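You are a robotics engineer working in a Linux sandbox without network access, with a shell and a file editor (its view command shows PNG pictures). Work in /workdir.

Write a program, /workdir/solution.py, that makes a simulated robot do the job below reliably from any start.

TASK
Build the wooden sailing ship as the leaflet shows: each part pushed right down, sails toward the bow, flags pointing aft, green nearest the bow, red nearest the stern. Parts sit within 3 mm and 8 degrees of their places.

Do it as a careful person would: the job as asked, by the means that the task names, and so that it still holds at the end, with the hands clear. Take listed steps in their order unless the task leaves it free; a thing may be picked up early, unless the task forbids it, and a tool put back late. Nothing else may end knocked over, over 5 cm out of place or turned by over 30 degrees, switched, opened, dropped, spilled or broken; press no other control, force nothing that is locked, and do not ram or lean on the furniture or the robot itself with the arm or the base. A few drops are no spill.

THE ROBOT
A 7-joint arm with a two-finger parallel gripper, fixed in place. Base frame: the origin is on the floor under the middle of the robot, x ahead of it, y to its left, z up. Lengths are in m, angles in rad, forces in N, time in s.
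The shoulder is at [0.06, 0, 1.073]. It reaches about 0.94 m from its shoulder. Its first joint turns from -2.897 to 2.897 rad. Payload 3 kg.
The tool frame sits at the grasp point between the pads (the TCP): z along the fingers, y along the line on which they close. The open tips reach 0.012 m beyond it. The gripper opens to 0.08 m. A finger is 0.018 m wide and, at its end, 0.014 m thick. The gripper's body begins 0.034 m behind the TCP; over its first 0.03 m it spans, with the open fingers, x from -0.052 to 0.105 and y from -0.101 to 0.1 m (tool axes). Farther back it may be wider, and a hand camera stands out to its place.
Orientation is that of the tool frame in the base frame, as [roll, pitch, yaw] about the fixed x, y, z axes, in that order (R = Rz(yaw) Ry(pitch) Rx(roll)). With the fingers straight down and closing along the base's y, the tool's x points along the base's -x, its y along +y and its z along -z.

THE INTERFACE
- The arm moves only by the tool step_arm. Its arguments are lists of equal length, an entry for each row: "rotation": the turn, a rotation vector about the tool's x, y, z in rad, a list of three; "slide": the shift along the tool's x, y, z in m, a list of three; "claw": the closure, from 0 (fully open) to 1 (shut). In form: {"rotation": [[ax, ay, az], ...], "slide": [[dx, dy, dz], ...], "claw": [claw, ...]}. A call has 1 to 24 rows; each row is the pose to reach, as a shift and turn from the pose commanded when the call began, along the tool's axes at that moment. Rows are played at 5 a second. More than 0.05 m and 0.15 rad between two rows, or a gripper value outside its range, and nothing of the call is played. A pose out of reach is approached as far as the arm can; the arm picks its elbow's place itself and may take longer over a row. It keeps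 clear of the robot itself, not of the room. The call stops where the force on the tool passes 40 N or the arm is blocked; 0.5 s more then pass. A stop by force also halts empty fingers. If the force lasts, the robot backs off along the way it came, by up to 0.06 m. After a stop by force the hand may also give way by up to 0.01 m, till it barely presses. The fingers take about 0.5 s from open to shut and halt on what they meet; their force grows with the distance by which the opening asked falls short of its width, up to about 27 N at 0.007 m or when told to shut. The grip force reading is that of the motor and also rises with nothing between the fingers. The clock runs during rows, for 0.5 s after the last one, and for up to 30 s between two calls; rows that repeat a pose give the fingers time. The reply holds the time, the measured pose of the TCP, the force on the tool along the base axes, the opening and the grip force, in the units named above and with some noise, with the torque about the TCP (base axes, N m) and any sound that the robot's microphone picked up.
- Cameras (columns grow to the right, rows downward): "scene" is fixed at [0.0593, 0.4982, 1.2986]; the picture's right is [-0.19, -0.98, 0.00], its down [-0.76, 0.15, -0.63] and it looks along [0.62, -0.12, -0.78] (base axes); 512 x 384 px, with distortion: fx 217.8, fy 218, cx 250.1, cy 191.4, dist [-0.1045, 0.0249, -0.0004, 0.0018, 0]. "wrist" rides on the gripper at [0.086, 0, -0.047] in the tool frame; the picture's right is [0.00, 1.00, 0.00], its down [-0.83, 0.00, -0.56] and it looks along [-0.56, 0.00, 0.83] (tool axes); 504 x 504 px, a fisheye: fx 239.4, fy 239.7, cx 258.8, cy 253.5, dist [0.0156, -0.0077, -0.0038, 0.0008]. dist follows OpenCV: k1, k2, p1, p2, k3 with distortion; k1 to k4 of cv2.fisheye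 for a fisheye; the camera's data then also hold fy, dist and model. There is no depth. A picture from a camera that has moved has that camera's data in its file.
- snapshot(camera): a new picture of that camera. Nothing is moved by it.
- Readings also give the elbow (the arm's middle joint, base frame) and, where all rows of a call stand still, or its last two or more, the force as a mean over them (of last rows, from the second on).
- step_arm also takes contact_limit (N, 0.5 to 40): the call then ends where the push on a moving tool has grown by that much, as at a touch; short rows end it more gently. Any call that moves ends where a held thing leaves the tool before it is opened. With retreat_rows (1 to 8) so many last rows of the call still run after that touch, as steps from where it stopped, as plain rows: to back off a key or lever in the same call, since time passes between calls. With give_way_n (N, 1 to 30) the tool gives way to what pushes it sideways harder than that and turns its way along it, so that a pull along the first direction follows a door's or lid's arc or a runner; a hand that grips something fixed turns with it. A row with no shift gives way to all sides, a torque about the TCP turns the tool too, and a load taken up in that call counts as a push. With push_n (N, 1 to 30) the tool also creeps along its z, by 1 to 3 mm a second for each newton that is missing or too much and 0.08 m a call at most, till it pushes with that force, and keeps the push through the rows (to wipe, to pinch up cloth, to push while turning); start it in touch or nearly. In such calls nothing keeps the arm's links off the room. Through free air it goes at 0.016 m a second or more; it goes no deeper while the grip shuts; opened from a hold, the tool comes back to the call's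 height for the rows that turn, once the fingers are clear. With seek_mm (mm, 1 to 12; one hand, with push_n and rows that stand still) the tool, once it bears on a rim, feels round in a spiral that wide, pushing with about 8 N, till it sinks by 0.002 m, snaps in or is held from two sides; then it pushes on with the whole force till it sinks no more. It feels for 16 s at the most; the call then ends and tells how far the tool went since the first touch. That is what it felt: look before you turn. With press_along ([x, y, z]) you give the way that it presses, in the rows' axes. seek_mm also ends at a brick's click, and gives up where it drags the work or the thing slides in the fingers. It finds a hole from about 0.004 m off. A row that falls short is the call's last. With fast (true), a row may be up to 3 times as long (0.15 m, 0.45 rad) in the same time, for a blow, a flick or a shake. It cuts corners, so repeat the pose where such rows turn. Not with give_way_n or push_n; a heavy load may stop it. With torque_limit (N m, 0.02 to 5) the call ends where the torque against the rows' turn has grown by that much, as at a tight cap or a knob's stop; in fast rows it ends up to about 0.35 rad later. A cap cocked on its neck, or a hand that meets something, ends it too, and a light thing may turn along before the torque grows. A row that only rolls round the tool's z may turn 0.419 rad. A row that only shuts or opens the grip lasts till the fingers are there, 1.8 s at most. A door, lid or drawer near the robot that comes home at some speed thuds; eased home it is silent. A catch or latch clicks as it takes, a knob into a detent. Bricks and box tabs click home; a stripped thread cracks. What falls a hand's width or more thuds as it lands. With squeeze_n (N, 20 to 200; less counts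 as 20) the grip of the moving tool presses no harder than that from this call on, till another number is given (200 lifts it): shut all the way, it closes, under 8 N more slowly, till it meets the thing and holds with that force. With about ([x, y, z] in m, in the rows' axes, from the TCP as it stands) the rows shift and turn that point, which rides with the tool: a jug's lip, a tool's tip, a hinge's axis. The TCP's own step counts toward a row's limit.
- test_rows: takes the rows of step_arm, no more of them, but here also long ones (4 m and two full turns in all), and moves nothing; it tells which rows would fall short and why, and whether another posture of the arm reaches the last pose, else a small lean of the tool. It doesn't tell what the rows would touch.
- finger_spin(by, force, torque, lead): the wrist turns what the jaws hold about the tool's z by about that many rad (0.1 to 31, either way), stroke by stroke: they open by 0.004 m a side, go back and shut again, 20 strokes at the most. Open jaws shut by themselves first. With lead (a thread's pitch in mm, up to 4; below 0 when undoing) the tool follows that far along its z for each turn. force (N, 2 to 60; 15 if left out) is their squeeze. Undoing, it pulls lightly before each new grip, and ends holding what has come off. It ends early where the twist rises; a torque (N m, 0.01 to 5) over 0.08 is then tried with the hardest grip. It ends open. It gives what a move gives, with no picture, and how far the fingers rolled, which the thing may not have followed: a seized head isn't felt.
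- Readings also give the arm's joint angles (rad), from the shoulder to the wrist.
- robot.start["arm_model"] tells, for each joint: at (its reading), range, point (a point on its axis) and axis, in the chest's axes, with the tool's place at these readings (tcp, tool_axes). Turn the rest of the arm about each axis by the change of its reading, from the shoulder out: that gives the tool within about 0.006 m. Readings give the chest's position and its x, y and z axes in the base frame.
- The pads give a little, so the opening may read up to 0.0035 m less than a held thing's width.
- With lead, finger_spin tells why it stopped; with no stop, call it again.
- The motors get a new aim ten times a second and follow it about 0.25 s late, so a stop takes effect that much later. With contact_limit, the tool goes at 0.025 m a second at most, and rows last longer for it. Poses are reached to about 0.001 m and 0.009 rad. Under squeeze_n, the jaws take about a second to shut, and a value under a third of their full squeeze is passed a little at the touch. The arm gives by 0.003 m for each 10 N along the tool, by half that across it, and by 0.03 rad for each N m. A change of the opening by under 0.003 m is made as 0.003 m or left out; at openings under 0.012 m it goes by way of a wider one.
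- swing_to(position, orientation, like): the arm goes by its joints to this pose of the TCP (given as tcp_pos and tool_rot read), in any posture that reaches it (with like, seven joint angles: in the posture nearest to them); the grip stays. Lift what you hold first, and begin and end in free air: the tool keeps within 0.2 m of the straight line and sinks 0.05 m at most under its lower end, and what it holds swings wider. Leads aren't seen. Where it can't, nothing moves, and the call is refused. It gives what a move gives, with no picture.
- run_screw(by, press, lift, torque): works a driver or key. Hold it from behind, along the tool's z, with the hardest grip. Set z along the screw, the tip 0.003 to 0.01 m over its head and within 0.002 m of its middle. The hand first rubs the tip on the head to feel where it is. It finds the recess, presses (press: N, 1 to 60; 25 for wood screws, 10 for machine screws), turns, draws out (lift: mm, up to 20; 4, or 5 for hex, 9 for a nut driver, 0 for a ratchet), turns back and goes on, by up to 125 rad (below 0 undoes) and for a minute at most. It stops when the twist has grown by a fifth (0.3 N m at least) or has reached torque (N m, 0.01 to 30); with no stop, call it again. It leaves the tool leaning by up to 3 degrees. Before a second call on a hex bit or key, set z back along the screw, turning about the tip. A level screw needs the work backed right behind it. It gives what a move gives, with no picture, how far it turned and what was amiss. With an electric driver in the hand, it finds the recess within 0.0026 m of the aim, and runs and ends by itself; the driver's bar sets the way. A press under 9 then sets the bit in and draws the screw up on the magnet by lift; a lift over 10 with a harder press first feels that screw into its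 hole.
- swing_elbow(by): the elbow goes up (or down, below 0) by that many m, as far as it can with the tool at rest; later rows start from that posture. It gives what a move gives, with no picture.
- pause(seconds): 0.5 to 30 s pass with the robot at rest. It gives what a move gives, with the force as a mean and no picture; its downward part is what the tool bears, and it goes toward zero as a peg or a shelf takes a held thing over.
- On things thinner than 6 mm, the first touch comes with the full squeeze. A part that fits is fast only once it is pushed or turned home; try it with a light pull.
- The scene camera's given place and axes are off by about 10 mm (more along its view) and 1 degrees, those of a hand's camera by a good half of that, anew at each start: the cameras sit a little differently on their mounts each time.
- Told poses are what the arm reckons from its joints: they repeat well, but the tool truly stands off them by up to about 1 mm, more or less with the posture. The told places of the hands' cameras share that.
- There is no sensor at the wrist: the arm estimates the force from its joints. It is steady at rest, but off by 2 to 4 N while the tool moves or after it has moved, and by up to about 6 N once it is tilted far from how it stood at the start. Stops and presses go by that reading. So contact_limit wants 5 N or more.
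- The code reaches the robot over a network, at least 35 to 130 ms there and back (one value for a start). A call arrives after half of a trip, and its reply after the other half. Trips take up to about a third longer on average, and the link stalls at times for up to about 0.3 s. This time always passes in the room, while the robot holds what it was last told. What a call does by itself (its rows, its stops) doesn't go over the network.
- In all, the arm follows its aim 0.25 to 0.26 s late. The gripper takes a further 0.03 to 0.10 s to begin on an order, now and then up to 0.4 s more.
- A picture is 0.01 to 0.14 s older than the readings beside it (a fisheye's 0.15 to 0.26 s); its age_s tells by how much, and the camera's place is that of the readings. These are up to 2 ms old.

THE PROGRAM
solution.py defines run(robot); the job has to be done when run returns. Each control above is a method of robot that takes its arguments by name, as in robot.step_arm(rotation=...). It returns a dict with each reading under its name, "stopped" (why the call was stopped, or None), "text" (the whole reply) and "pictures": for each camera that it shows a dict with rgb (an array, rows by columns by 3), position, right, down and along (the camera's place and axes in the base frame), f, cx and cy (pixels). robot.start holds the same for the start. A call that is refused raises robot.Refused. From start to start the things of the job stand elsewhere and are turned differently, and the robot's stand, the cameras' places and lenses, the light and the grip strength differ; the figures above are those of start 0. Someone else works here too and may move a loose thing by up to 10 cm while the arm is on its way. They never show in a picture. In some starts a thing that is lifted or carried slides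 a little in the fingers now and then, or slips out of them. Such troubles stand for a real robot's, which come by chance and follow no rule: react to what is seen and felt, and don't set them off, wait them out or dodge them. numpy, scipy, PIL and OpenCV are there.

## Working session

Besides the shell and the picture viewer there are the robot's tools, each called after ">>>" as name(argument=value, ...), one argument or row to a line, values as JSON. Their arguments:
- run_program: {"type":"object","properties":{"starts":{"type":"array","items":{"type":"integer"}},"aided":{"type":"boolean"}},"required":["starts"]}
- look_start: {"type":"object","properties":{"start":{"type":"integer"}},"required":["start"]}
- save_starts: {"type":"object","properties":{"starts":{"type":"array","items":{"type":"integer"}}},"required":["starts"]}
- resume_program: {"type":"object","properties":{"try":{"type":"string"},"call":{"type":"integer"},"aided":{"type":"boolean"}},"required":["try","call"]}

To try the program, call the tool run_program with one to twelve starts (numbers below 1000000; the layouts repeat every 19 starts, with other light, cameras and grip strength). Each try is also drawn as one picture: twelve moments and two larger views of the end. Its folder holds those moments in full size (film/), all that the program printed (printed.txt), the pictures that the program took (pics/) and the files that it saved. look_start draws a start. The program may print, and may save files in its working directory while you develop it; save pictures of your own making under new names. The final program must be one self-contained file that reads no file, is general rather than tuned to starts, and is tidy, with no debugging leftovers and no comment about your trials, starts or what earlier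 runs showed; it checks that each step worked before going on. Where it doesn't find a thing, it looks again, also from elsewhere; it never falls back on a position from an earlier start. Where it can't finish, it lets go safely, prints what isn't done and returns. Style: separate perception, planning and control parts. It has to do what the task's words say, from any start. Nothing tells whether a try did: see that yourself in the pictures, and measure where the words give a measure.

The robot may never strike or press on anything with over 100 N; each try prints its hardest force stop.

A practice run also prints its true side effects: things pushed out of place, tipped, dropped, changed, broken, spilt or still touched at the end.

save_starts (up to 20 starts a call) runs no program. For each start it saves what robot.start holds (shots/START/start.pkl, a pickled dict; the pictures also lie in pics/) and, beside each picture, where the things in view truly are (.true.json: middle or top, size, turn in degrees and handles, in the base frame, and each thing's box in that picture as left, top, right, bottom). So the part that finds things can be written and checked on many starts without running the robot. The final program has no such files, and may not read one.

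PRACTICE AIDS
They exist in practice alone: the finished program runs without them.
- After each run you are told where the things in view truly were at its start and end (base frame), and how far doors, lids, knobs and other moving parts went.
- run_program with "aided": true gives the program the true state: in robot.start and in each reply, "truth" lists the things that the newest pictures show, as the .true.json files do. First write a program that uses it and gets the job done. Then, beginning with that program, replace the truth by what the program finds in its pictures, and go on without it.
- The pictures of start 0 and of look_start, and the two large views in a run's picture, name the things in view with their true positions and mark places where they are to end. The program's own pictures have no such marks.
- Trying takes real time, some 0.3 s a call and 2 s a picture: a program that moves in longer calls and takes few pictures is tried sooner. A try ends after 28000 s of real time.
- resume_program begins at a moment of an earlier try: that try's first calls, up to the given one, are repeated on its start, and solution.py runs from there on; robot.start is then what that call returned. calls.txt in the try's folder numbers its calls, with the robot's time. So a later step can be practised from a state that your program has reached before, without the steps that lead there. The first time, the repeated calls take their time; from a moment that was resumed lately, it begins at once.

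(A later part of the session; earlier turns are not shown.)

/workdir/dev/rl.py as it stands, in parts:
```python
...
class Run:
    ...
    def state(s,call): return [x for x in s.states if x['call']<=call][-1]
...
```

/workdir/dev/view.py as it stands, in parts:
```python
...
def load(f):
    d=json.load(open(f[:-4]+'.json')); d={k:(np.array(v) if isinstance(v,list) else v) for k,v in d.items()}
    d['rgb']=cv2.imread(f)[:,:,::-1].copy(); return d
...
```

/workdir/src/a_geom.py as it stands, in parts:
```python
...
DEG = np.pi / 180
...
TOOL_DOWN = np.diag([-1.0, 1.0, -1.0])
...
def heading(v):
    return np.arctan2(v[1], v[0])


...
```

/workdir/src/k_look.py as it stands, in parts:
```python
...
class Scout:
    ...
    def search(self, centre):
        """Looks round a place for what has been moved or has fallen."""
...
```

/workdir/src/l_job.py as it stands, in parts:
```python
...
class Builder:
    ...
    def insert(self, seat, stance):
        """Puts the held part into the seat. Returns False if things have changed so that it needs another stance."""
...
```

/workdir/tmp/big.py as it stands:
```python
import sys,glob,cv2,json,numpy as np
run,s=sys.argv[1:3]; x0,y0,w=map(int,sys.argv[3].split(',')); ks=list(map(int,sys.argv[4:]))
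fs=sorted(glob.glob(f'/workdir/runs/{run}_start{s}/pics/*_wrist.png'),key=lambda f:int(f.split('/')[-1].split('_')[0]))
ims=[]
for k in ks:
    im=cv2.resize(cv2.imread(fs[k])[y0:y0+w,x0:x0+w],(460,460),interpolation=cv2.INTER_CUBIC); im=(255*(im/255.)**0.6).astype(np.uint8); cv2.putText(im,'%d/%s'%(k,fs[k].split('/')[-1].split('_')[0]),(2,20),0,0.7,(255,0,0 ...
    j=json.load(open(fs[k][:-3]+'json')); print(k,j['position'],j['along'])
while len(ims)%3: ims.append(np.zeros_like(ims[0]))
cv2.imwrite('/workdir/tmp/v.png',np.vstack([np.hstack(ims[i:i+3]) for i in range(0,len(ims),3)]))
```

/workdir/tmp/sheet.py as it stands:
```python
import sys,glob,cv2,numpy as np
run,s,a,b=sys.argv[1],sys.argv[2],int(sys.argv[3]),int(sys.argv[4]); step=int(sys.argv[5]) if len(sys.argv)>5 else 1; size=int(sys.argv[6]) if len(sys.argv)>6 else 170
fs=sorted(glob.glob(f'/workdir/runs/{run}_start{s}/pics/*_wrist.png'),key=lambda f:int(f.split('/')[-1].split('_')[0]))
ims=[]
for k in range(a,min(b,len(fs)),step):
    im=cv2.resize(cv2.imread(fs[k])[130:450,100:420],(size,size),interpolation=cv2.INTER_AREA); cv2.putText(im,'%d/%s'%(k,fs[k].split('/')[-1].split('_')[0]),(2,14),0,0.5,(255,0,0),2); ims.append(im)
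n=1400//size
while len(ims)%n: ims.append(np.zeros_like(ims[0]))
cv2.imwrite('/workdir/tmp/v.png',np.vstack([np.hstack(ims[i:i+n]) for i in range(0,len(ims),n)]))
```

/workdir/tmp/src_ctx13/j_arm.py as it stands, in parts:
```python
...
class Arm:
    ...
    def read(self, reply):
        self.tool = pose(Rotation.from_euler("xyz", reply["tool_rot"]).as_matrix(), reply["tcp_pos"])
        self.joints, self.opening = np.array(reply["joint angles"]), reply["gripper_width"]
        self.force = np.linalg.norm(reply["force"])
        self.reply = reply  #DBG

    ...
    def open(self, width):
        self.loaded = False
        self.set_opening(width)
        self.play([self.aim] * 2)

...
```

```bash
cd /workdir && python dev/lg.py 32 224 371 616 | cut -c1-170 | grep -v "press 14" | head -90; cat dev/rl.py
```

```text
== 032_start224 ['615/185 checkpoint cpu 202 mem 230/399'] bow, small sail in the middle, small sail at the stern, green flag, yellow flag, red flag 
371/125 SEATED cannon to port
371/125 sits cannon@493,409 0.55 2 [0.1 -0.2 -0.3|-0.3 0.3 -0.1] T(-1 0 0) y0 t0/0
371/125 MOVE short mast@284,622 -> short mast bow direct 0.2 w8 tilt 0
375/127 seen 0.69 [0 -0.3 0.5|0 0.1 -0.9] T?
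378/128 again 0.68 [0.2 0.3 -0.2|0.1 -0.1 2.5]
381/129 again 0.70 [0.1 0 -0.1|0 0 -1.0]
383/130 pinch 0.92 open 7.5 1 [0.2 -0.5 0.2|0.2 0 -1.0]
386/131 held 0.94 square [-0.8 -0.8 -0.5|0.1 0.2 0] T?
390/133 base 0.82 [0.3 0.3 0.6|0 -0.1 0] held 0.95 T?
393/134 base 0.80 [0.5 0.5 0.9|0 -0.1 0] held 0.92 T?
397/134 press 6 short 13.0 [-1. 1.1] [0.3 0.4] [0.3 0.5] [0.7 0.3] [1.0, -0.7, 1.1]
401/135 base 0.81 [0.6 0.5 0.9|0 -0.1 0] held 0.95 T?
405/135 press 6 short 12.6 [-0.2 0.9] [ 0. -0.2] [-0.9 0.5] [-0.7 0.6] [0.1, 1.0, 2.1]
409/136 base 0.81 [0.6 0.5 0.8|0 -0.1 0] held 0.73 T?
413/136 press 6 short 13.0 [-0.5 1.7] [-1.2 0.4] [ 0.2 -0.1] [ 0.1 -0. ] [0.3, -0.1, 1.0]
417/137 SLID 0.36 0.74 [-0.1 -0.1 -0.8|0 -2.6 0] T?
417/137 base 0.81 [0.5 0.4 0.8|0 -0.1 0] held 0.74 T?
421/137 press 6 short 13.6 [0.3 1.2] [-0.3 -0.1] [-0.2 -0.1] [-0.3 -0.2] [0.9, 0.2, 2.4]
425/138 base 0.81 [0.6 0.5 0.9|0 -0.1 0] held 0.73 T?
429/138 press 6 short 13.1 [-0.3 0.7] [-0.3 0.6] [ 0.1 -0.4] [-0.2 -0.1] [1.4, 0.0, 1.2]
433/139 SLID 0.40 0.73 [0 0 -0.2|0 -3.6 0] T?
439/141 base 0.77 [0.2 0.2 -0.7|0 -0.1 -0.1] held 0.88 T?
442/142 base 0.80 [0.3 0.1 -0.2|0 -0.1 0] held 0.86 T?
446/142 press 6 short 14.5 [-1.3 -0.9] [-0.6 0.8] [-0.4 -0.2] [-0.2 -0. ] [-0.5, -0.2, 1.6]
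449/143 base 0.80 [0.1 0 -0.4|0 -0.1 0.1] held 0.86 T?
453/143 press 6 short 14.9 [-1.4 -1.2] [ 0.2 -0.3] [0. 0.5] [0.3 0.5] [1.0, 0.1, 0.2]
456/144 base 0.80 [0.1 -0.2 -0.3|0 -0.1 0.1] held 0.85 T?
460/144 press 6 short 14.5 [-0.6 0.7] [-0.3 -0.2] [0. 0.2] [0.1 0.2] [0.3, 0.3, 1.3]
463/145 base 0.80 [0.1 -0.2 -0.2|0 -0.1 0.1] held 0.84 T?
467/145 press 6 short 14.4 [-0.7 -0.2] [-0.2 -0.2] [0.6 0.4] [0.7 0.1] [2.0, -0.2, 0.9]
470/146 base 0.80 [0 -0.2 -0.2|0 -0.1 0.1] held 0.82 T?
474/146 press 6 short 14.3 [-0.9 -1.2] [-0.2 1.2] [0.3 0.2] [0.2 0. ] [2.3, 1.2, 1.2]
478/147 base 0.80 [0.1 0 -0.4|0 -0.1 0.1] held 0.81 T?
482/147 press 6 short 14.7 [-1. -0.6] [-0.5 0.1] [-0.5 -0.1] [-0.1 -0. ] [1.9, -0.1, 1.3]
485/148 base 0.80 [0.1 -0.1 -0.3|0 -0.1 0.1] held 0.78 T?
489/148 press 6 short 14.4 [-0. -0.] [0.4 0.3] [-0.5 0.1] [-0.6 0.3] [0.1, -0.8, 0.4]
493/149 base 0.80 [0.1 -0.1 -0.4|0 -0.1 0.1] held 0.75 T?
497/149 press 6 short 14.3 [-0.8 -0.7] [0.9 0.6] [-0.4 0.5] [ 0.1 -0.3] [-0.1, 0.4, -0.3]
500/149 TROUBLE the part does not go in
504/150 hull 0.37 False [-0.5 0.5 0|0 0 1.0]
513/152 laid short mast a116 r-89@457,181 0.61 [-1.1 -9.2 95.0|-125.9 -124.4 -5.2] T?
513/152 MOVE long mast@254,718 -> long mast middle direct 0.6 w8 tilt 0
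517/154 seen 0.72 [0 0.3 0.3|0 0.1 0.7] T(-1 0 0) y-1 t0/0
520/155 again 0.73 [0.1 0 0.1|0 0 -0.9]
523/156 again 0.77 [0 0 -0.1|0 0 -0.4]
525/157 pinch 0.96 open 7.5 1 [0.1 0.2 0.1|0 0 -0.3]
528/158 held 0.92 square [0.2 -0.9 0.3|0.1 0.1 0] T(-1 1 1) y0 t0/0
532/160 base 0.90 [0 -0.1 0.2|0 0 0] held 0.88 T(1 0 0) y0 t0/0
535/161 base 0.89 [0 -0.1 0.5|0 0 0] held 0.77 T(0 1 0) y0 t0/0
539/161 press 6 short -1.1 [0.3 0.3] [ 0.7 -0.3] [ 0.7 -0.2] [-0.1 0.2] [1.7, -0.5, 0.8]
548/163 SEATED long mast middle
548/163 sits long mast@436,425 0.67 2 [0.8 -0.3 -1.1|0.1 -0.4 -0.2] T(-1 1 -0) y0 t0/0
548/163 MOVE short mast@269,670 -> short mast bow direct 0.2 w8 tilt 0
552/165 seen 0.69 [-0.4 0.2 -0.3|-0.1 0 1.5] T(-0 0 1) y0 t0/0
555/166 again 0.71 [0.3 0 0.2|0 -0.1 -0.2]
558/167 again 0.74 [0.1 0.1 -0.1|0 -0.1 0.7]
560/168 pinch 0.93 open 7.5 1 [-0.3 0.5 -0.3|-0.1 0 0.5]
563/169 held 0.95 square [-1.2 -0.8 -0.1|0 0.3 0] T(0 0 1) y0 t0/0
567/171 base 0.79 [-0.1 0 -0.5|0 0 0] held 0.91 T(-0 0 1) y0 t0/0
570/172 base 0.74 [0 0 -0.3|0 0 0] held 0.91 T(-0 1 1) y-0 t0/0
574/172 press 6 short -0.3 [-0.4 2.1] [0.4 0.8] [ 0.3 -0.4] [ 0.6 -0.2] [0.6, -1.1, 0.6]
583/174 SEATED short mast bow
583/174 sits short mast@507,354 0.64 2 [0 -0.4 -0.8|-0.1 -0.6 0] T(-1 1 0) y0 t0/0
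583/174 MOVE short mast a-179 r-89@457,181 -> short mast stern 10.5 w8 tilt 0
587/176 seen 0.73 [0 0.6 100.2|0.1 180 0.1] T?
587/176 MOVE short mast a0 r-89@451,171 -> short mast stern 11.6 w12 tilt 0
591/178 seen 0.77 [0 0.3 0.1|0.2 0 0.1] T?
594/179 again 0.70 [-0.2 0.1 -0.1|0.2 0 0.5]
597/180 again 0.63 [0.1 -0.4 0|0 0 1.8]
599/181 pinch 0.62 open 11.3 3 [0.9 -0.3 -1.3|2.7 0.4 0.6]
602/182 swung 0.75 0.89 [0 0 0|0 0.8 0] T?
602/182 held 0.86 askew [0.6 -0.4 -1.8|2.6 1.1 0.2] T?
615/185 laid short mast a89 r-75@329,291 0.69 [-1.4 -0.5 -1.9|0.2 0.6 14.9] T?
from common import *
import os
def rdir(run,start=None): return glob.glob(f'/workdir/runs/{run:03d}_start{"*" if start is None else start}')[0]
class Run:
    def __init__(s,run,start=None):
        s.dir=rdir(run,start); s.d=pickle.load(open(s.dir+'/state.pkl','rb'))
        s.files=sorted(glob.glob(f'{s.dir}/pics/*_wrist.png'),key=lambda f:int(f.split('/')[-1].split('_')[0]))
        s.files=s.files[len(s.files)-max(len(s.files)-1,0):]
        s.states=s.d['states']; View.mount_error=s.states[0]['mount_error']
    def v(s,p):
        "p as in the log (1-based: the picture just taken)"
        m=s.d['pics'][p-1]; v=View(vw.load(s.files[p-1]),m['tool'],m['opening']); v.truth=m['truth']; v.meta=m; return v
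    def state(s,call): return [x for x in s.states if x['call']<=call][-1]
    def scene(s,call):
        st=s.state(call); sc=Scene(); kinds={k.name:k for k in RACKS+PARTS+[LEAFLET]}
        sc.bench,sc.hull,sc.failures=st['bench'],Thing(HULL,st['hull']),st['failures']
        sc.add([Thing(kinds[n],p) for n,p in st['things']]); sc.clutter=st['clutter']
        sc.seated.update({seat:Thing(seat.kind,st['seated'][seat.name]) for seats in STEPS for seat in seats if seat.name in st['seated']})
        return sc
SEATS={s.name:s for seats in STEPS for s in seats}
```

```bash
cd /workdir && python tmp/big.py 032 224 215,190,90 129 130 131 134 135 136 138 142 172 && python - <<'EOF'
import sys; sys.path.insert(0,'/workdir/dev')
from rl import *
r=Run(32,224)
for p in (129,130,131,132,133,134,135,136,142,143,167,168,172):
    m=r.d['pics'][p-1]; print(p,(m['tool'][:3,3]*1e3).round(1),Rotation.from_matrix(m['tool'][:3,:3]@TOOL_DOWN).as_euler('xyz',degrees=True).round(2),m['joints'].round(2),[ (t['name'],t['centre'],t['yaw'],t['tilt']) for t in m['truth'] if 'short' in t['name'] or 'hull' in t['name']])
print(r.state(371)['hull'][:3,3], heading(r.state(371)['hull'][:3,0])/DEG, r.state(548)['hull'][:3,3], heading(r.state(548)['hull'][:3,0])/DEG)
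EOF
```

```text
129 [0.3143, 0.5413, 0.8968] [-0.1876, 0.5257, -0.8297]
130 [0.3141, 0.5405, 0.896] [-0.1897, 0.5326, -0.8249]
131 [0.3138, 0.5406, 0.9361] [-0.1893, 0.5329, -0.8247]
134 [0.5686, 0.4158, 0.9692] [-0.3962, -0.4019, -0.8255]
135 [0.57, 0.4135, 0.9724] [-0.4081, -0.3935, -0.8237]
136 [0.5695, 0.4143, 0.9723] [-0.4015, -0.3998, -0.824]
138 [0.5673, 0.414, 0.9753] [-0.3738, -0.3759, -0.8479]
142 [0.451, 0.4133, 0.9764] [0.3361, -0.3405, -0.8781]
172 [0.5675, 0.2926, 0.9693] [-0.3971, 0.3999, -0.8261]
129 [284.5 621.5 848.7] [ -0.15   0.3  109.89] [ 1.02  0.64  0.23  1.76 -0.2   0.76 -0.57] [('ship hull', [0.453, 0.409, 0.791], -45.0, 0), ('short mast', [0.268, 0.671, 0.803], -72.0, 0)]
130 [284.2 621.1 848.7] [ -0.17  -0.19 109.88] [ 1.01  0.64  0.23  1.77 -0.2   0.75 -0.57] [('ship hull', [0.453, 0.409, 0.791], -45.0, 0), ('short mast', [0.269, 0.671, 0.803], -72.0, 0)]
131 [284.  621.2 888.8] [ -0.21  -0.21 109.88] [ 1.    0.57  0.25  1.77 -0.18  0.82 -0.58] [('ship hull', [0.453, 0.409, 0.791], -45.0, 0), ('short mast', [0.269, 0.671, 0.803], -72.0, 0)]
132 [479.5 382.1 954.6] [   0.49   -0.59 -135.69] [ 0.34  0.22  0.41  2.12 -0.13  0.83 -3.08] [('ship hull', [0.453, 0.409, 0.791], -45.0, 0), ('short mast', [0.269, 0.671, 0.803], -72.0, 0)]
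133 [536.5 325.2 947.9] [   0.49   -0.61 -135.18] [ 0.25  0.26  0.36  2.09 -0.14  0.83 -3.23] [('ship hull', [0.453, 0.409, 0.791], -45.0, 0), ('short mast', [0.269, 0.671, 0.803], -72.0, 0)]
134 [508.4 354.5 921.8] [ 5.4000e-01 -1.2000e-01 -1.3536e+02] [ 0.3   0.29  0.38  2.13 -0.17  0.75 -3.13] [('ship hull', [0.453, 0.409, 0.791], -45.0, 0), ('short mast', [0.269, 0.671, 0.803], -72.0, 0)]
135 [508.8 353.  925.3] [-1.3000e-01 -3.1000e-01 -1.3583e+02] [ 0.32  0.28  0.35  2.12 -0.13  0.76 -3.15] [('ship hull', [0.453, 0.409, 0.791], -45.0, 0), ('short mast', [0.269, 0.671, 0.803], -72.0, 0)]
136 [509.  353.1 925.1] [ 1.2000e-01 -2.8000e-01 -1.3527e+02] [ 0.32  0.28  0.36  2.12 -0.14  0.76 -3.16] [('ship hull', [0.453, 0.409, 0.791], -45.0, 0), ('short mast', [0.269, 0.671, 0.803], -72.0, 0)]
142 [508.1 356.3 920.6] [  0.13   5.65 -45.58] [ 0.79  0.28 -0.14  2.12  0.2   0.77  1.31] [('ship hull', [0.453, 0.409, 0.791], -45.0, 0), ('short mast', [0.269, 0.671, 0.803], -72.0, 0)]
143 [508.  357.  923.2] [  0.05   5.64 -45.08] [ 0.79  0.28 -0.14  2.12  0.19  0.78  1.3 ] [('ship hull', [0.453, 0.409, 0.791], -45.0, 0), ('short mast', [0.269, 0.671, 0.803], -72.0, 0)]
167 [269.2 669.5 849.3] [ 8.00e-02 -7.00e-02  1.08e+02] [ 1.39  0.74 -0.14  1.57  0.13  0.84 -0.69] [('ship hull', [0.453, 0.409, 0.791], -45.0, 0), ('short mast', [0.269, 0.671, 0.803], -72.0, 0)]
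168 [268.1 669.2 849.2] [ 5.00e-02 -6.00e-02  1.08e+02] [ 1.39  0.74 -0.14  1.57  0.13  0.84 -0.69] [('ship hull', [0.453, 0.409, 0.791], -45.0, 0), ('short mast', [0.268, 0.671, 0.803], -72.0, 0)]
172 [506.7 353.2 921.8] [ 2.7000e-01 -7.0000e-02  1.3442e+02] [ 0.89  0.27 -0.22  2.13  0.09  0.75 -1.74] [('ship hull', [0.453, 0.409, 0.791], -45.0, 0), ('short mast', [0.506, 0.355, 0.876], -46.0, 0)]
[0.43602825 0.42557596 0.74001425] -45.168324562588346 [0.43611053 0.42529338 0.74000036] -45.15999227391843
```

View /workdir/tmp/v.png

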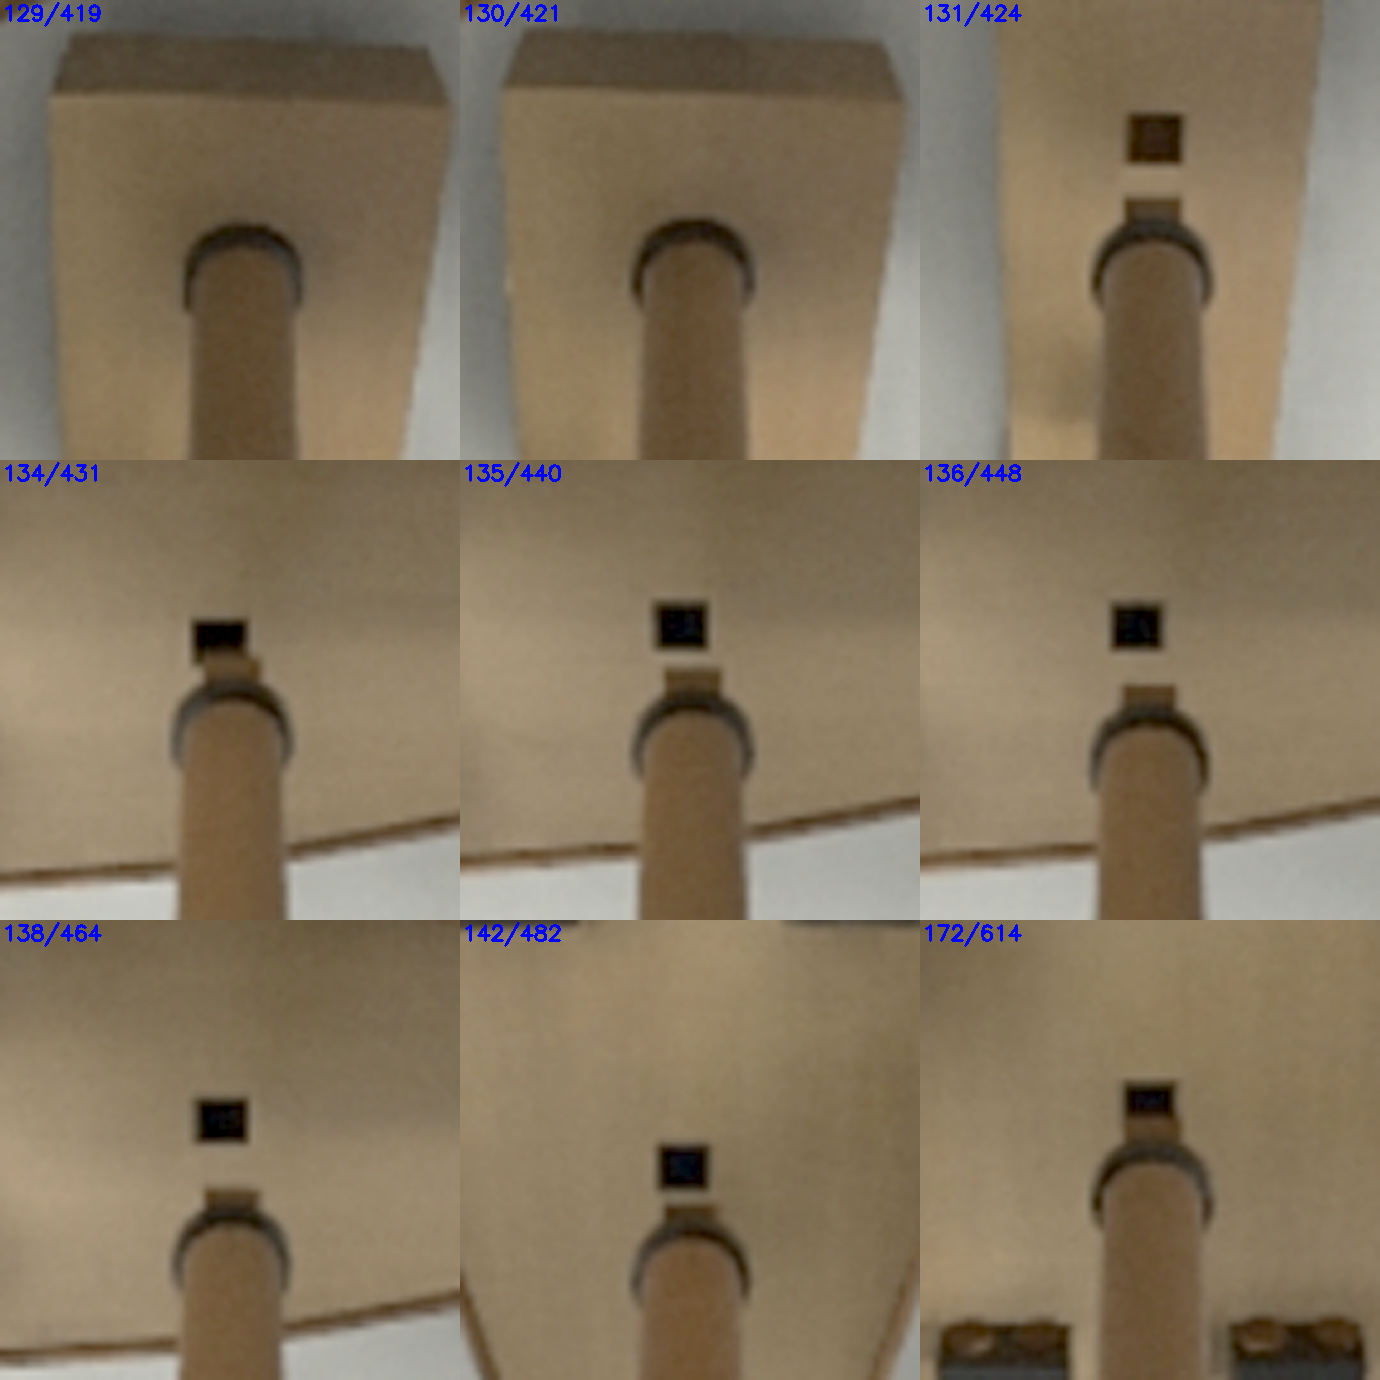

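```bash
cd /workdir && cat > tmp/retr.py <<'EOF'
import sys,glob,re,collections
stat=collections.defaultdict(list)
for run in sys.argv[1:]:
  for d in sorted(glob.glob(f'/workdir/runs/{int(run):03d}_start*')):
    n=0
    for l in open(d+'/log.txt'):
        if 'MOVE' in l: n=0; k=re.search(r'MOVE (.*?)( a-?\d+ r-?\d+)?@',l)[1]; tilt=l.split()[-1]
        if 'press 6' in l: n+=1
        if 'SEATED' in l or 'does not go in' in l:
            stat[k.split()[-1] if 'flag' in k else k].append((n if 'SEATED' in l else 99,d[-3:],tilt,l.split()[2])); n=0
for k,v in stat.items(): print(k,len(v),[x for x in v if x[0]>1])
EOF
python tmp/retr.py 28 30 32; ls runs | cut -c1-3 | uniq -c | tail -12 | tr '\n' ' '
```

```text
cabin 17 [(3, '193', '0', 'p45'), (3, '203', '0', 'p47')]
helm 17 [(5, '192', '0', 'p72'), (2, '194', '0', 'p158'), (2, '129', '0', 'p77'), (2, '222', '9', 'p66')]
lifeboat 14 [(3, '107', '18', 'p81'), (2, '219', '0', 'p55')]
cannon 28 [(3, '222', '0', 'p82'), (3, '224', '0', 'p105')]
short mast 29 [(99, '190', '18', 'p253'), (99, '190', '45', 'p323'), (99, '224', '0', 'p149')]
long mast 14 [(99, '203', '45', 'p370'), (99, '203', '44', 'p392'), (99, '203', '45', 'p446'), (2, '107', '18', 'p137'), (2, '181', '18', 'p136'), (7, '221', '18', 'p172')]
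large sail 30 [(3, '107', '0', 'p161'), (3, '129', '0', 'p172'), (3, '129', '0', 'p185'), (2, '181', '7', 'p159'), (2, '217', '0', 'p170'), (2, '219', '7', 'p135'), (3, '220', '0', 'p153'), (5, '220', '51', 'p190'), (3, '221', '0', 'p196'), (3, '221', '51', 'p253'), (3, '222', '0', 'p148'), (3, '222', '0', 'p172')]
topmast 29 [(3, '107', '9', 'p223'), (5, '107', '9', 'p238'), (2, '129', '0', 'p234'), (2, '181', '0', 'p213'), (3, '217', '0', 'p205'), (2, '219', '0', 'p191'), (2, '222', '0', 'p195')]
small sail 25 [(3, '129', '0', 'p261'), (4, '228', '0', 'p217')]
flag 24 [(2, '107', '0', 'p307'), (3, '107', '0', 'p320'), (3, '107', '0', 'p333'), (3, '221', '0', 'p358'), (3, '222', '0', 'p273')]
      8 021       1 022       1 023       8 024       5 025       8 026       9 027       6 028       8 029       9 030       6 031       2 032 
```

```bash
cd /workdir && cat > tmp/bias.py <<'EOF'
import sys,glob,re,collections,pickle,numpy as np
np.set_printoptions(precision=2,suppress=True,linewidth=200)
M=np.array([(0, 0), (0, 0), (1, 0), (-1, 0), (2, 0), (-2, 0), (0, 1), (0, -1)]) * 1.2
stat=collections.defaultdict(list); bystart=collections.defaultdict(list)
for run in sys.argv[1:]:
  for d in sorted(glob.glob(f'/workdir/runs/{int(run):03d}_start*')):
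    pics=pickle.load(open(d+'/state.pkl','rb'))['pics']; n=0
    for l in open(d+'/log.txt'):
        if 'MOVE' in l: n=0; k=re.search(r'MOVE (.*?)( a-?\d+ r-?\d+)?@',l)[1]; k='flag' if 'flag' in k else k; seq=[]
        if ' base ' in l and not last.startswith('P'): pass
        if 'press' in l:
            B=[np.array([float(x) for x in b.replace(',',' ').split()]) for b in re.findall(r'\[([^\]]*)\]',l)]
            p=int(l.split()[2][1:]); T=pics[p-1]['tool']; y=T[:2,1]/np.linalg.norm(T[:2,1]); x=np.array([y[1],-y[0]])
            R=np.array([x,y])
            if 'press 6' in l: n+=1; pre=R@B[2]; mid=R@B[3]; seq.append(pre)
            fin=R@B[-2]; short=float(l.split('short')[1].split()[0])
        last=l
        if 'SEATED' in l and T[2,2]<-0.9 and 0<n<9:
            stat[k].append(np.r_[n,pre+M[n-1],mid+M[n-1],fin+M[n-1],seq[0]]); bystart[d[-12:]].append(stat[k][-1])
for k,v in list(stat.items())+list(bystart.items()):
    v=np.array(v); print('%-12s'%k,len(v),'retry',(v[:,0]>1).sum(),'pre',v[:,1:3].mean(0),'at6',v[:,3:5].mean(0),v[:,3:5].std(0),'fin',v[:,5:7].mean(0),v[:,5:7].std(0),'first pre fail',v[v[:,0]>1,7:9].mean(0) if (v[:,0]>1).any() else '', v[:,7:9].std(0))
EOF
python tmp/bias.py 24 26 27 28 30 32 2>&1 | tail -60
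```

```text
cabin        42 retry 4 pre [0.08 0.02] at6 [0.16 0.03] [0.53 0.41] fin [0.19 0.02] [0.54 0.38] first pre fail [ 0.05 -0.13] [0.35 0.32]
helm         41 retry 10 pre [ 0.11 -0.  ] at6 [ 0.24 -0.1 ] [0.52 0.39] fin [ 0.32 -0.05] [0.59 0.39] first pre fail [-0.18  0.14] [0.25 0.32]
cannon       76 retry 9 pre [ 0.12 -0.03] at6 [ 0.28 -0.11] [0.6  0.37] fin [ 0.38 -0.09] [0.61 0.37] first pre fail [ 0.06 -0.2 ] [0.32 0.32]
short mast   68 retry 7 pre [-0.16 -0.06] at6 [-0.16 -0.14] [0.54 0.39] fin [-0.1  -0.23] [0.78 0.58] first pre fail [0.02 0.08] [0.37 0.45]
large sail   83 retry 25 pre [0.38 0.02] at6 [ 0.45 -0.09] [0.87 0.48] fin [ 0.45 -0.35] [0.76 0.83] first pre fail [ 0.04 -0.03] [0.39 0.32]
topmast      85 retry 18 pre [ 0.13 -0.09] at6 [ 0.29 -0.09] [0.7  0.44] fin [ 0.26 -0.32] [0.68 0.91] first pre fail [-0.06 -0.05] [0.39 0.33]
small sail   71 retry 2 pre [0.06 0.02] at6 [-0.05  0.03] [0.44 0.56] fin [0.12 0.12] [0.41 0.83] first pre fail [-0.46  0.18] [0.35 0.29]
flag         77 retry 9 pre [0.14 0.  ] at6 [ 0.19 -0.05] [0.53 0.59] fin [ 0.21 -0.15] [0.64 0.64] first pre fail [ 0.02 -0.07] [0.31 0.36]
lifeboat     35 retry 5 pre [0.06 0.06] at6 [0.07 0.  ] [0.51 0.4 ] fin [ 0.11 -0.03] [0.5  0.41] first pre fail [-0.28  0.09] [0.37 0.37]
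long mast    31 retry 4 pre [-0.04  0.02] at6 [-0.03 -0.02] [0.45 0.37] fin [-0.14 -0.13] [0.84 0.49] first pre fail [-0.3 -0.2] [0.4  0.32]
024_start115 16 retry 2 pre [ 0.25 -0.22] at6 [ 0.47 -0.3 ] [0.65 0.49] fin [ 0.47 -0.33] [0.64 0.63] first pre fail [-0.3  -0.11] [0.3  0.28]
024_start116 15 retry 2 pre [-0.06 -0.04] at6 [-0.3  -0.43] [0.46 0.25] fin [-0.43 -0.57] [0.53 0.31] first pre fail [-0.46  0.1 ] [0.36 0.34]
024_start121 20 retry 6 pre [ 0.33 -0.04] at6 [0.57 0.14] [0.92 0.38] fin [ 0.6 -0.1] [0.91 0.61] first pre fail [ 0.1  -0.23] [0.33 0.43]
024_start123 18 retry 2 pre [0.04 0.  ] at6 [ 0.01 -0.12] [0.41 0.47] fin [ 0.11 -0.06] [0.56 0.69] first pre fail [-0.32  0.02] [0.31 0.28]
024_start126 9 retry 1 pre [-0.07  0.03] at6 [ 0.1  -0.08] [0.67 0.29] fin [ 0.28 -0.14] [0.83 0.58] first pre fail [0.42 0.05] [0.32 0.17]
024_start129 10 retry 2 pre [0.37 0.03] at6 [0.64 0.17] [0.43 0.47] fin [ 0.67 -0.  ] [0.43 0.39] first pre fail [0.35 0.21] [0.21 0.31]
024_start130 19 retry 1 pre [-0.02 -0.09] at6 [ 0.12 -0.3 ] [0.38 0.46] fin [ 0.21 -0.03] [0.42 0.7 ] first pre fail [0.48 0.36] [0.39 0.3 ]
024_start131 12 retry 3 pre [ 0.05 -0.06] at6 [-0.21 -0.37] [0.47 0.21] fin [-0.14 -0.34] [0.37 0.6 ] first pre fail [-0.12 -0.02] [0.33 0.21]
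026_start152 2 retry 0 pre [0.18 0.02] at6 [0.32 0.01] [0.24 0.05] fin [ 0.31 -0.06] [0.44 0.21] first pre fail  [0.04 0.03]
026_start153 17 retry 2 pre [ 0.33 -0.04] at6 [ 0.65 -0.06] [0.85 0.32] fin [ 0.29 -0.26] [0.8  0.51] first pre fail [0.1  0.27] [0.32 0.33]
026_start154 19 retry 0 pre [ 0.07 -0.07] at6 [ 0.03 -0.29] [0.38 0.48] fin [ 0.   -0.33] [0.69 0.66] first pre fail  [0.31 0.41]
026_start155 14 retry 0 pre [-0.19 -0.03] at6 [-0.14 -0.05] [0.36 0.39] fin [0.17 0.01] [0.35 0.68] first pre fail  [0.31 0.4 ]
026_start156 20 retry 4 pre [0.1  0.02] at6 [ 0.07 -0.01] [0.74 0.38] fin [0.23 0.07] [0.84 0.71] first pre fail [-0.3   0.05] [0.32 0.28]
026_start164 18 retry 3 pre [-0.35  0.14] at6 [-0.13 -0.03] [0.58 0.46] fin [ 0.17 -0.26] [0.88 0.87] first pre fail [-0.05 -0.17] [0.28 0.3 ]
026_start167 19 retry 2 pre [-0.12  0.17] at6 [0.02 0.15] [0.61 0.5 ] fin [-0.02  0.05] [0.41 0.77] first pre fail [0.17 0.25] [0.33 0.37]
026_start169 16 retry 2 pre [ 0.08 -0.08] at6 [-0.1  -0.12] [0.66 0.31] fin [ 0.13 -0.24] [0.61 0.69] first pre fail [-0.21  0.08] [0.35 0.25]
027_start171 20 retry 0 pre [ 0.01 -0.2 ] at6 [-0.03 -0.21] [0.42 0.49] fin [-0.02 -0.24] [0.38 0.72] first pre fail  [0.37 0.18]
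027_start176 18 retry 8 pre [0.45 0.07] at6 [0.51 0.04] [0.82 0.28] fin [ 0.67 -0.29] [0.78 0.59] first pre fail [ 0.09 -0.11] [0.31 0.27]
027_start177 16 retry 2 pre [ 0.06 -0.06] at6 [ 0.04 -0.12] [0.62 0.33] fin [ 0.16 -0.35] [0.53 0.64] first pre fail [-0.05 -0.05] [0.27 0.36]
027_start179 19 retry 1 pre [-0.15  0.15] at6 [-0.14 -0.14] [0.69 0.33] fin [-0.17 -0.28] [0.71 0.65] first pre fail [-0.28 -0.14] [0.32 0.46]
027_start181 12 retry 5 pre [ 0.61 -0.01] at6 [ 0.58 -0.18] [0.75 0.41] fin [ 0.43 -0.35] [0.84 0.64] first pre fail [-0.02 -0.16] [0.44 0.29]
027_start182 19 retry 3 pre [0.21 0.02] at6 [ 0.23 -0.09] [0.55 0.37] fin [ 0.24 -0.15] [0.86 0.64] first pre fail [ 0.17 -0.4 ] [0.39 0.37]
027_start184 19 retry 2 pre [-0.   -0.12] at6 [0.09 0.12] [0.51 0.51] fin [0.13 0.13] [0.38 0.74] first pre fail [ 0.11 -0.1 ] [0.34 0.29]
027_start185 15 retry 0 pre [-0.1   0.01] at6 [-0.07 -0.12] [0.45 0.46] fin [-0.07 -0.35] [0.54 0.75] first pre fail  [0.31 0.28]
027_start189 18 retry 1 pre [-0.11 -0.03] at6 [ 0.05 -0.32] [0.46 0.65] fin [ 0.19 -0.41] [0.49 0.63] first pre fail [ 0.38 -0.32] [0.35 0.34]
028_start190 5 retry 0 pre [-0.1  -0.22] at6 [-0.24 -0.49] [0.44 0.3 ] fin [-0.21 -0.44] [0.48 0.36] first pre fail  [0.25 0.41]
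028_start192 2 retry 1 pre [ 1.09 -0.18] at6 [0.99 0.35] [0.64 0.28] fin [1.06 0.28] [0.49 0.14] first pre fail [-0.14  0.28] [0.18 0.25]
028_start193 2 retry 1 pre [ 0.65 -0.15] at6 [0.5  0.35] [0.4  0.15] fin [0.45 0.45] [0.35 0.15] first pre fail [0.1 0.1] [0.15 0.5 ]
028_start194 6 retry 1 pre [ 0.11 -0.06] at6 [-0.03  0.06] [0.41 0.3 ] fin [-0.03  0.06] [0.41 0.43] first pre fail [-0.34  0.11] [0.47 0.2 ]
028_start203 7 retry 1 pre [0.3  0.05] at6 [0.44 0.19] [0.34 0.49] fin [ 0.43 -0.02] [0.6  0.22] first pre fail [-0.35 -0.08] [0.33 0.18]
028_start206 2 retry 0 pre [-0.    0.25] at6 [ 0.28 -0.04] [0.34 0.38] fin [0.25 0.  ] [0.07 0.24] first pre fail  [0.22 0.29]
030_start107 18 retry 8 pre [ 0.32 -0.05] at6 [ 0.7  -0.17] [0.79 0.43] fin [ 0.76 -0.21] [0.61 0.82] first pre fail [ 0.14 -0.11] [0.45 0.35]
030_start129 19 retry 5 pre [0.35 0.02] at6 [0.42 0.  ] [0.51 0.58] fin [ 0.4  -0.11] [0.49 0.57] first pre fail [0.06 0.08] [0.48 0.25]
030_start181 19 retry 3 pre [ 0.16 -0.08] at6 [ 0.15 -0.08] [0.45 0.47] fin [ 0.07 -0.07] [0.71 0.58] first pre fail [-0.28 -0.  ] [0.39 0.34]
030_start217 20 retry 2 pre [-0.01  0.1 ] at6 [0.21 0.1 ] [0.35 0.41] fin [ 0.13 -0.13] [0.36 0.63] first pre fail [-0.21  0.21] [0.41 0.43]
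030_start218 13 retry 0 pre [0.12 0.19] at6 [-0.11  0.29] [0.33 0.35] fin [0.07 0.22] [0.53 0.72] first pre fail  [0.32 0.47]
030_start219 19 retry 3 pre [0.11 0.08] at6 [0.08 0.27] [0.38 0.37] fin [0.05 0.16] [0.44 0.8 ] first pre fail [-0.54  0.16] [0.32 0.31]
030_start220 19 retry 2 pre [ 0.21 -0.05] at6 [0.33 0.05] [0.73 0.46] fin [0.27 0.08] [0.67 0.65] first pre fail [ 0.08 -0.42] [0.34 0.25]
030_start221 17 retry 4 pre [ 0.29 -0.08] at6 [ 0.35 -0.08] [0.58 0.4 ] fin [ 0.72 -0.18] [0.6  0.68] first pre fail [-0.46  0.15] [0.42 0.4 ]
030_start222 19 retry 6 pre [0.29 0.04] at6 [0.3  0.15] [0.66 0.58] fin [0.38 0.06] [0.68 0.71] first pre fail [-0.12  0.14] [0.32 0.38]
032_start224 7 retry 1 pre [ 0.08 -0.21] at6 [ 0.33 -0.3 ] [0.45 0.31] fin [ 0.5  -0.34] [0.55 0.44] first pre fail [ 0.5  -0.78] [0.36 0.29]
032_start228 15 retry 1 pre [-0.05  0.01] at6 [-0.08 -0.04] [0.44 0.3 ] fin [-0.16 -0.18] [0.49 0.66] first pre fail [-0.07  0.08] [0.34 0.35]
```

```bash
cd /workdir && cat > tmp/shorts.py <<'EOF'
import sys,glob,re,collections,numpy as np
D=dict(cabin=8,helm=8,lifeboat=8,cannon=8,mast=15,topmast=14,flag=13); D['large sail']=26; D['small sail']=25
stat=collections.defaultdict(lambda:([],[],[]))
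for run in sys.argv[1:]:
  for d in sorted(glob.glob(f'/workdir/runs/{int(run):03d}_start*')):
    L=open(d+'/log.txt').read().split('\n')
    for i,l in enumerate(L):
        if 'MOVE' in l: k=re.search(r'MOVE (.*?)( a-?\d+ r-?\d+)?@',l)[1]; k=k if k in D else k.split()[-1]
        if 'press 6' in l:
            s=float(l.split('short')[1].split()[0]); 
            s2=float(L[i+1].split('short')[1].split()[0]) if 'press 14' in L[i+1] else None
            stat[k][0 if s2 is None else 1 if s2>3 else 2].append(round(D[k]-s,1))
for k,(a,b,c) in stat.items(): print(k,D[k],'\n  no2nd',len(a),min(a,default=0),'\n  2nd failed',sorted(b),'\n  2nd ok',len(c),sorted(x for x in c if x<D[k]-3))
EOF
python tmp/shorts.py 24 26 27 28 30 32
```

```text
cabin 8 
  no2nd 2 -0.1 
  2nd failed [1.0, 1.7, 1.8, 2.6] 
  2nd ok 42 [0.8, 1.0, 1.2, 1.5, 1.9, 2.0, 2.0, 2.1, 2.1, 2.2, 2.3, 2.4, 2.7]
lifeboat 8 
  no2nd 1 -0.4 
  2nd failed [1.2, 1.2, 1.3, 1.7, 1.9] 
  2nd ok 38 [0.9, 1.0, 1.2, 1.5, 1.9]
helm 8 
  no2nd 18 -0.8 
  2nd failed [0.7, 0.9, 0.9, 1.3, 1.3, 1.4, 1.5, 1.8] 
  2nd ok 42 [0.8, 0.9, 1.0, 1.2, 1.2, 1.6, 2.0]
cannon 8 
  no2nd 9 -1.1 
  2nd failed [0.9, 1.0, 1.0, 1.0, 1.3, 1.4, 1.7, 1.7, 1.7, 1.9, 1.9, 2.2, 2.2, 3.0] 
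  2nd ok 75 [0.7, 1.0, 1.0, 1.6, 1.7, 1.7, 1.8, 1.9, 1.9, 1.9, 1.9, 2.1, 2.3, 2.3, 2.3, 2.3, 2.6, 2.8, 3.0]
mast 15 
  no2nd 37 -0.7 
  2nd failed [0.6, 0.7, 0.7, 0.7, 0.9, 1.0, 1.0, 1.1, 1.1, 1.2, 1.2, 1.3, 1.3, 1.3, 1.3, 1.3, 1.4, 1.5, 1.8, 1.8, 1.8, 1.9, 1.9, 1.9, 1.9, 1.9, 2.0, 2.0, 2.0, 2.0, 2.0, 2.1, 2.1, 2.1, 2.1, 2.2, 2.2, 2.2, 2.2, 2.3, 2.3, 2.3, 2.3, 2.4, 2.4, 2.4, 2.4, 2.4, 2.4, 2.4, 2.4, 2.5, 2.5, 2.6, 2.6, 2.6, 2.6, 2.8, 2.8, 2.8, 2.9, 3.0, 3.4, 3.8, 4.9] 
  2nd ok 109 [0.8, 0.8, 1.0, 1.5, 1.9, 2.0, 2.2, 2.3, 3.0, 3.0]
large sail 26 
  no2nd 51 -1.3 
  2nd failed [0.8, 0.8] 
  2nd ok 100 [12.2]
topmast 14 
  no2nd 29 -0.9 
  2nd failed [0.6] 
  2nd ok 94 []
small sail 25 
  no2nd 4 -3.5 
  2nd failed [19.0] 
  2nd ok 85 [21.9]
flag 13 
  no2nd 13 -1.0 
  2nd failed [0.6, 0.7, 0.8, 1.4, 1.5, 1.5, 1.6, 1.7, 1.8, 1.8, 1.9, 2.0] 
  2nd ok 81 [1.1]
```

```bash
cd /workdir && python tmp/sheet.py 031 224 36 370 5 155; grep -c . runs/031_start224/calls.txt; grep -h "in the way" -B6 runs/0{24,26,27,28,30}_start*/log.txt | grep -E "MOVE|in the way" | cut -c1-140
```

```text
1148
```

View /workdir/tmp/v.png

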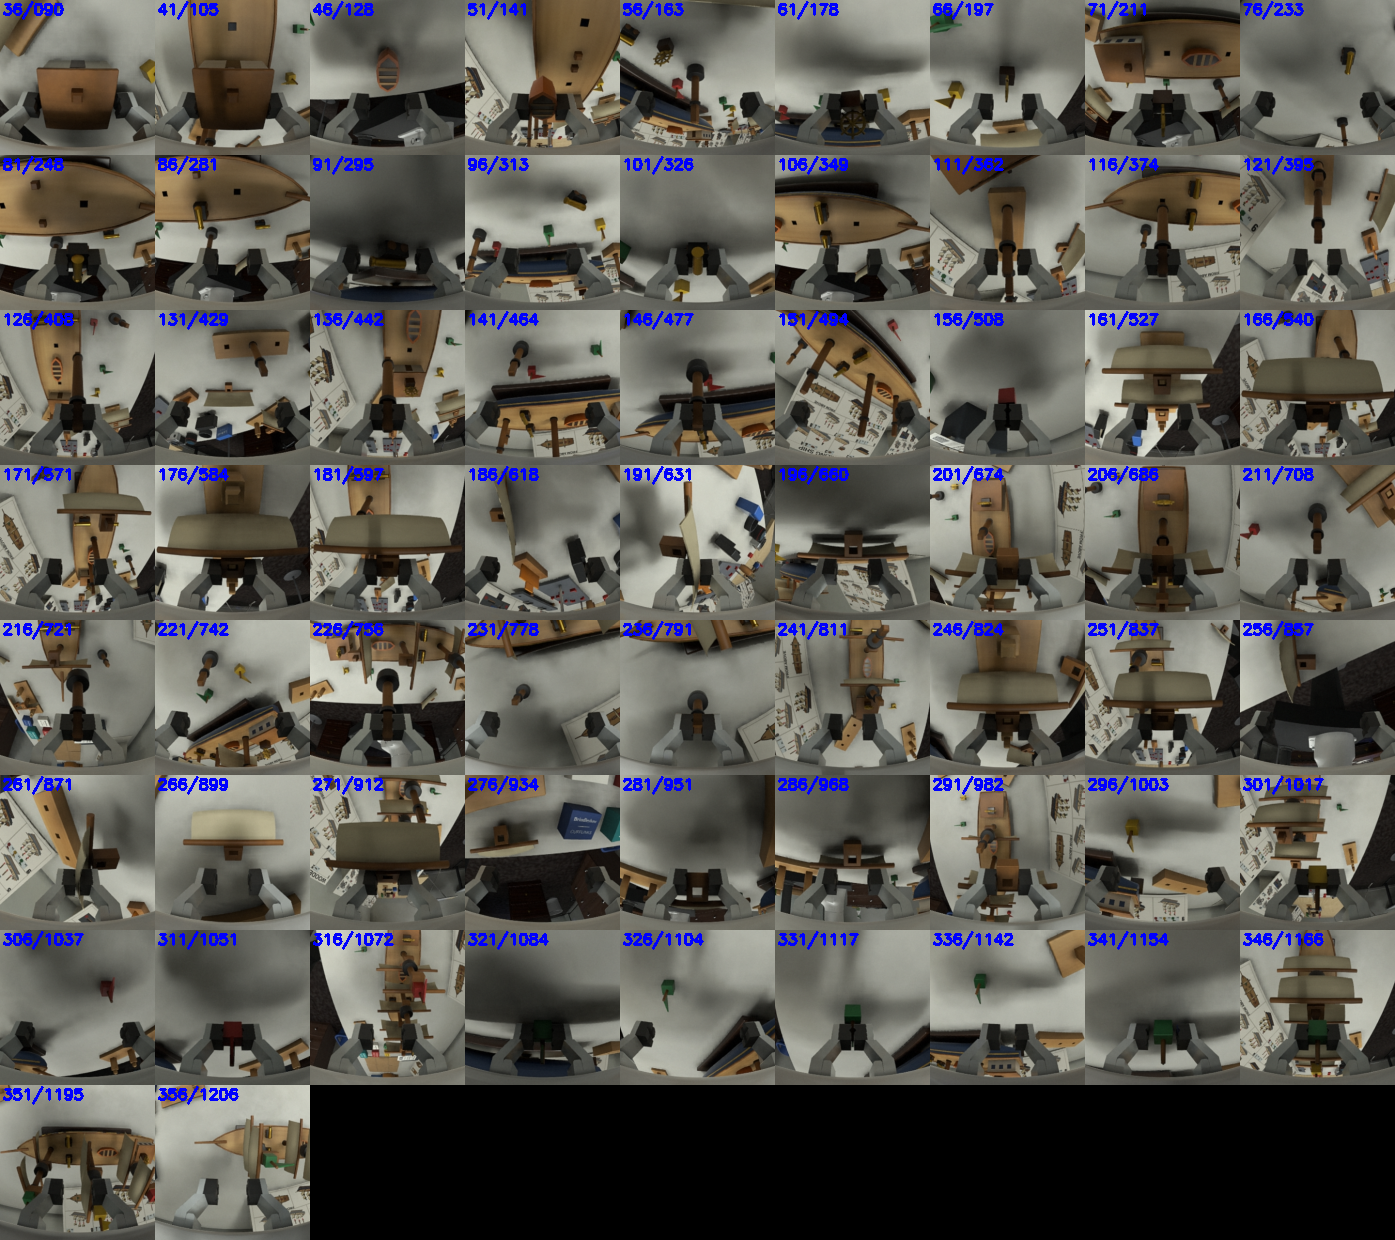

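```bash
cd /workdir && python tmp/big.py 031 224 40,40,430 197 198 199 200 201 202 203 204 205 206 207 208; sed -n 615,660p runs/031_start224/calls.txt | tr '\n' ';' | sed 's/ s step_arm//g; s/ s snapshot/P/g'
```

```text
197 [0.0429, 0.6384, 0.7553] [0.9199, -0.0065, -0.3923]
198 [0.0428, 0.6386, 0.7563] [0.9198, -0.0065, -0.3924]
199 [0.0431, 0.6383, 0.7956] [0.9199, -0.0063, -0.3921]
200 [0.2923, 0.5132, 1.0558] [0.1983, -0.194, -0.9607]
201 [0.3487, 0.5696, 1.0599] [0.2005, -0.1953, -0.96]
202 [0.3454, 0.5739, 1.0559] [0.237, -0.2327, -0.9433]
203 [0.2873, 0.5171, 1.0548] [0.2399, -0.2334, -0.9423]
204 [0.2845, 0.5203, 1.0543] [0.2781, -0.273, -0.9209]
205 [0.3404, 0.5768, 1.0538] [0.2776, -0.2776, -0.9197]
206 [0.3143, 0.5492, 1.0026] [0.2691, -0.279, -0.9219]
207 [0.3421, 0.5777, 1.0356] [0.2761, -0.2727, -0.9217]
208 [0.2856, 0.5208, 1.0361] [0.2725, -0.2707, -0.9233]
615 868.1P;616 869.7;617 869.8P;618 871.6;619 873.0;620 873.1P;621 874.3;622 877.2;623 877.3P;624 878.9;625 880.3;626 880.4P;627 882.1;628 882.2P;629 883.7;630 883.8P;631 886.2;632 887.4;633 887.5P;634 889.1;635 889.2P;636 890.8;637 893.5;638 893.6P;639 894.7;640 895.7;641 896.6;642 898.9;643 900.2;644 901.1;645 902.3;646 903.9;647 905.0;648 906.5;649 906.5P;650 908.1;651 908.2P;652 915.3;653 916.3;654 916.4P;655 918.0;656 918.1P;657 920.3;658 921.7;659 921.8P;660 923.9;
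```

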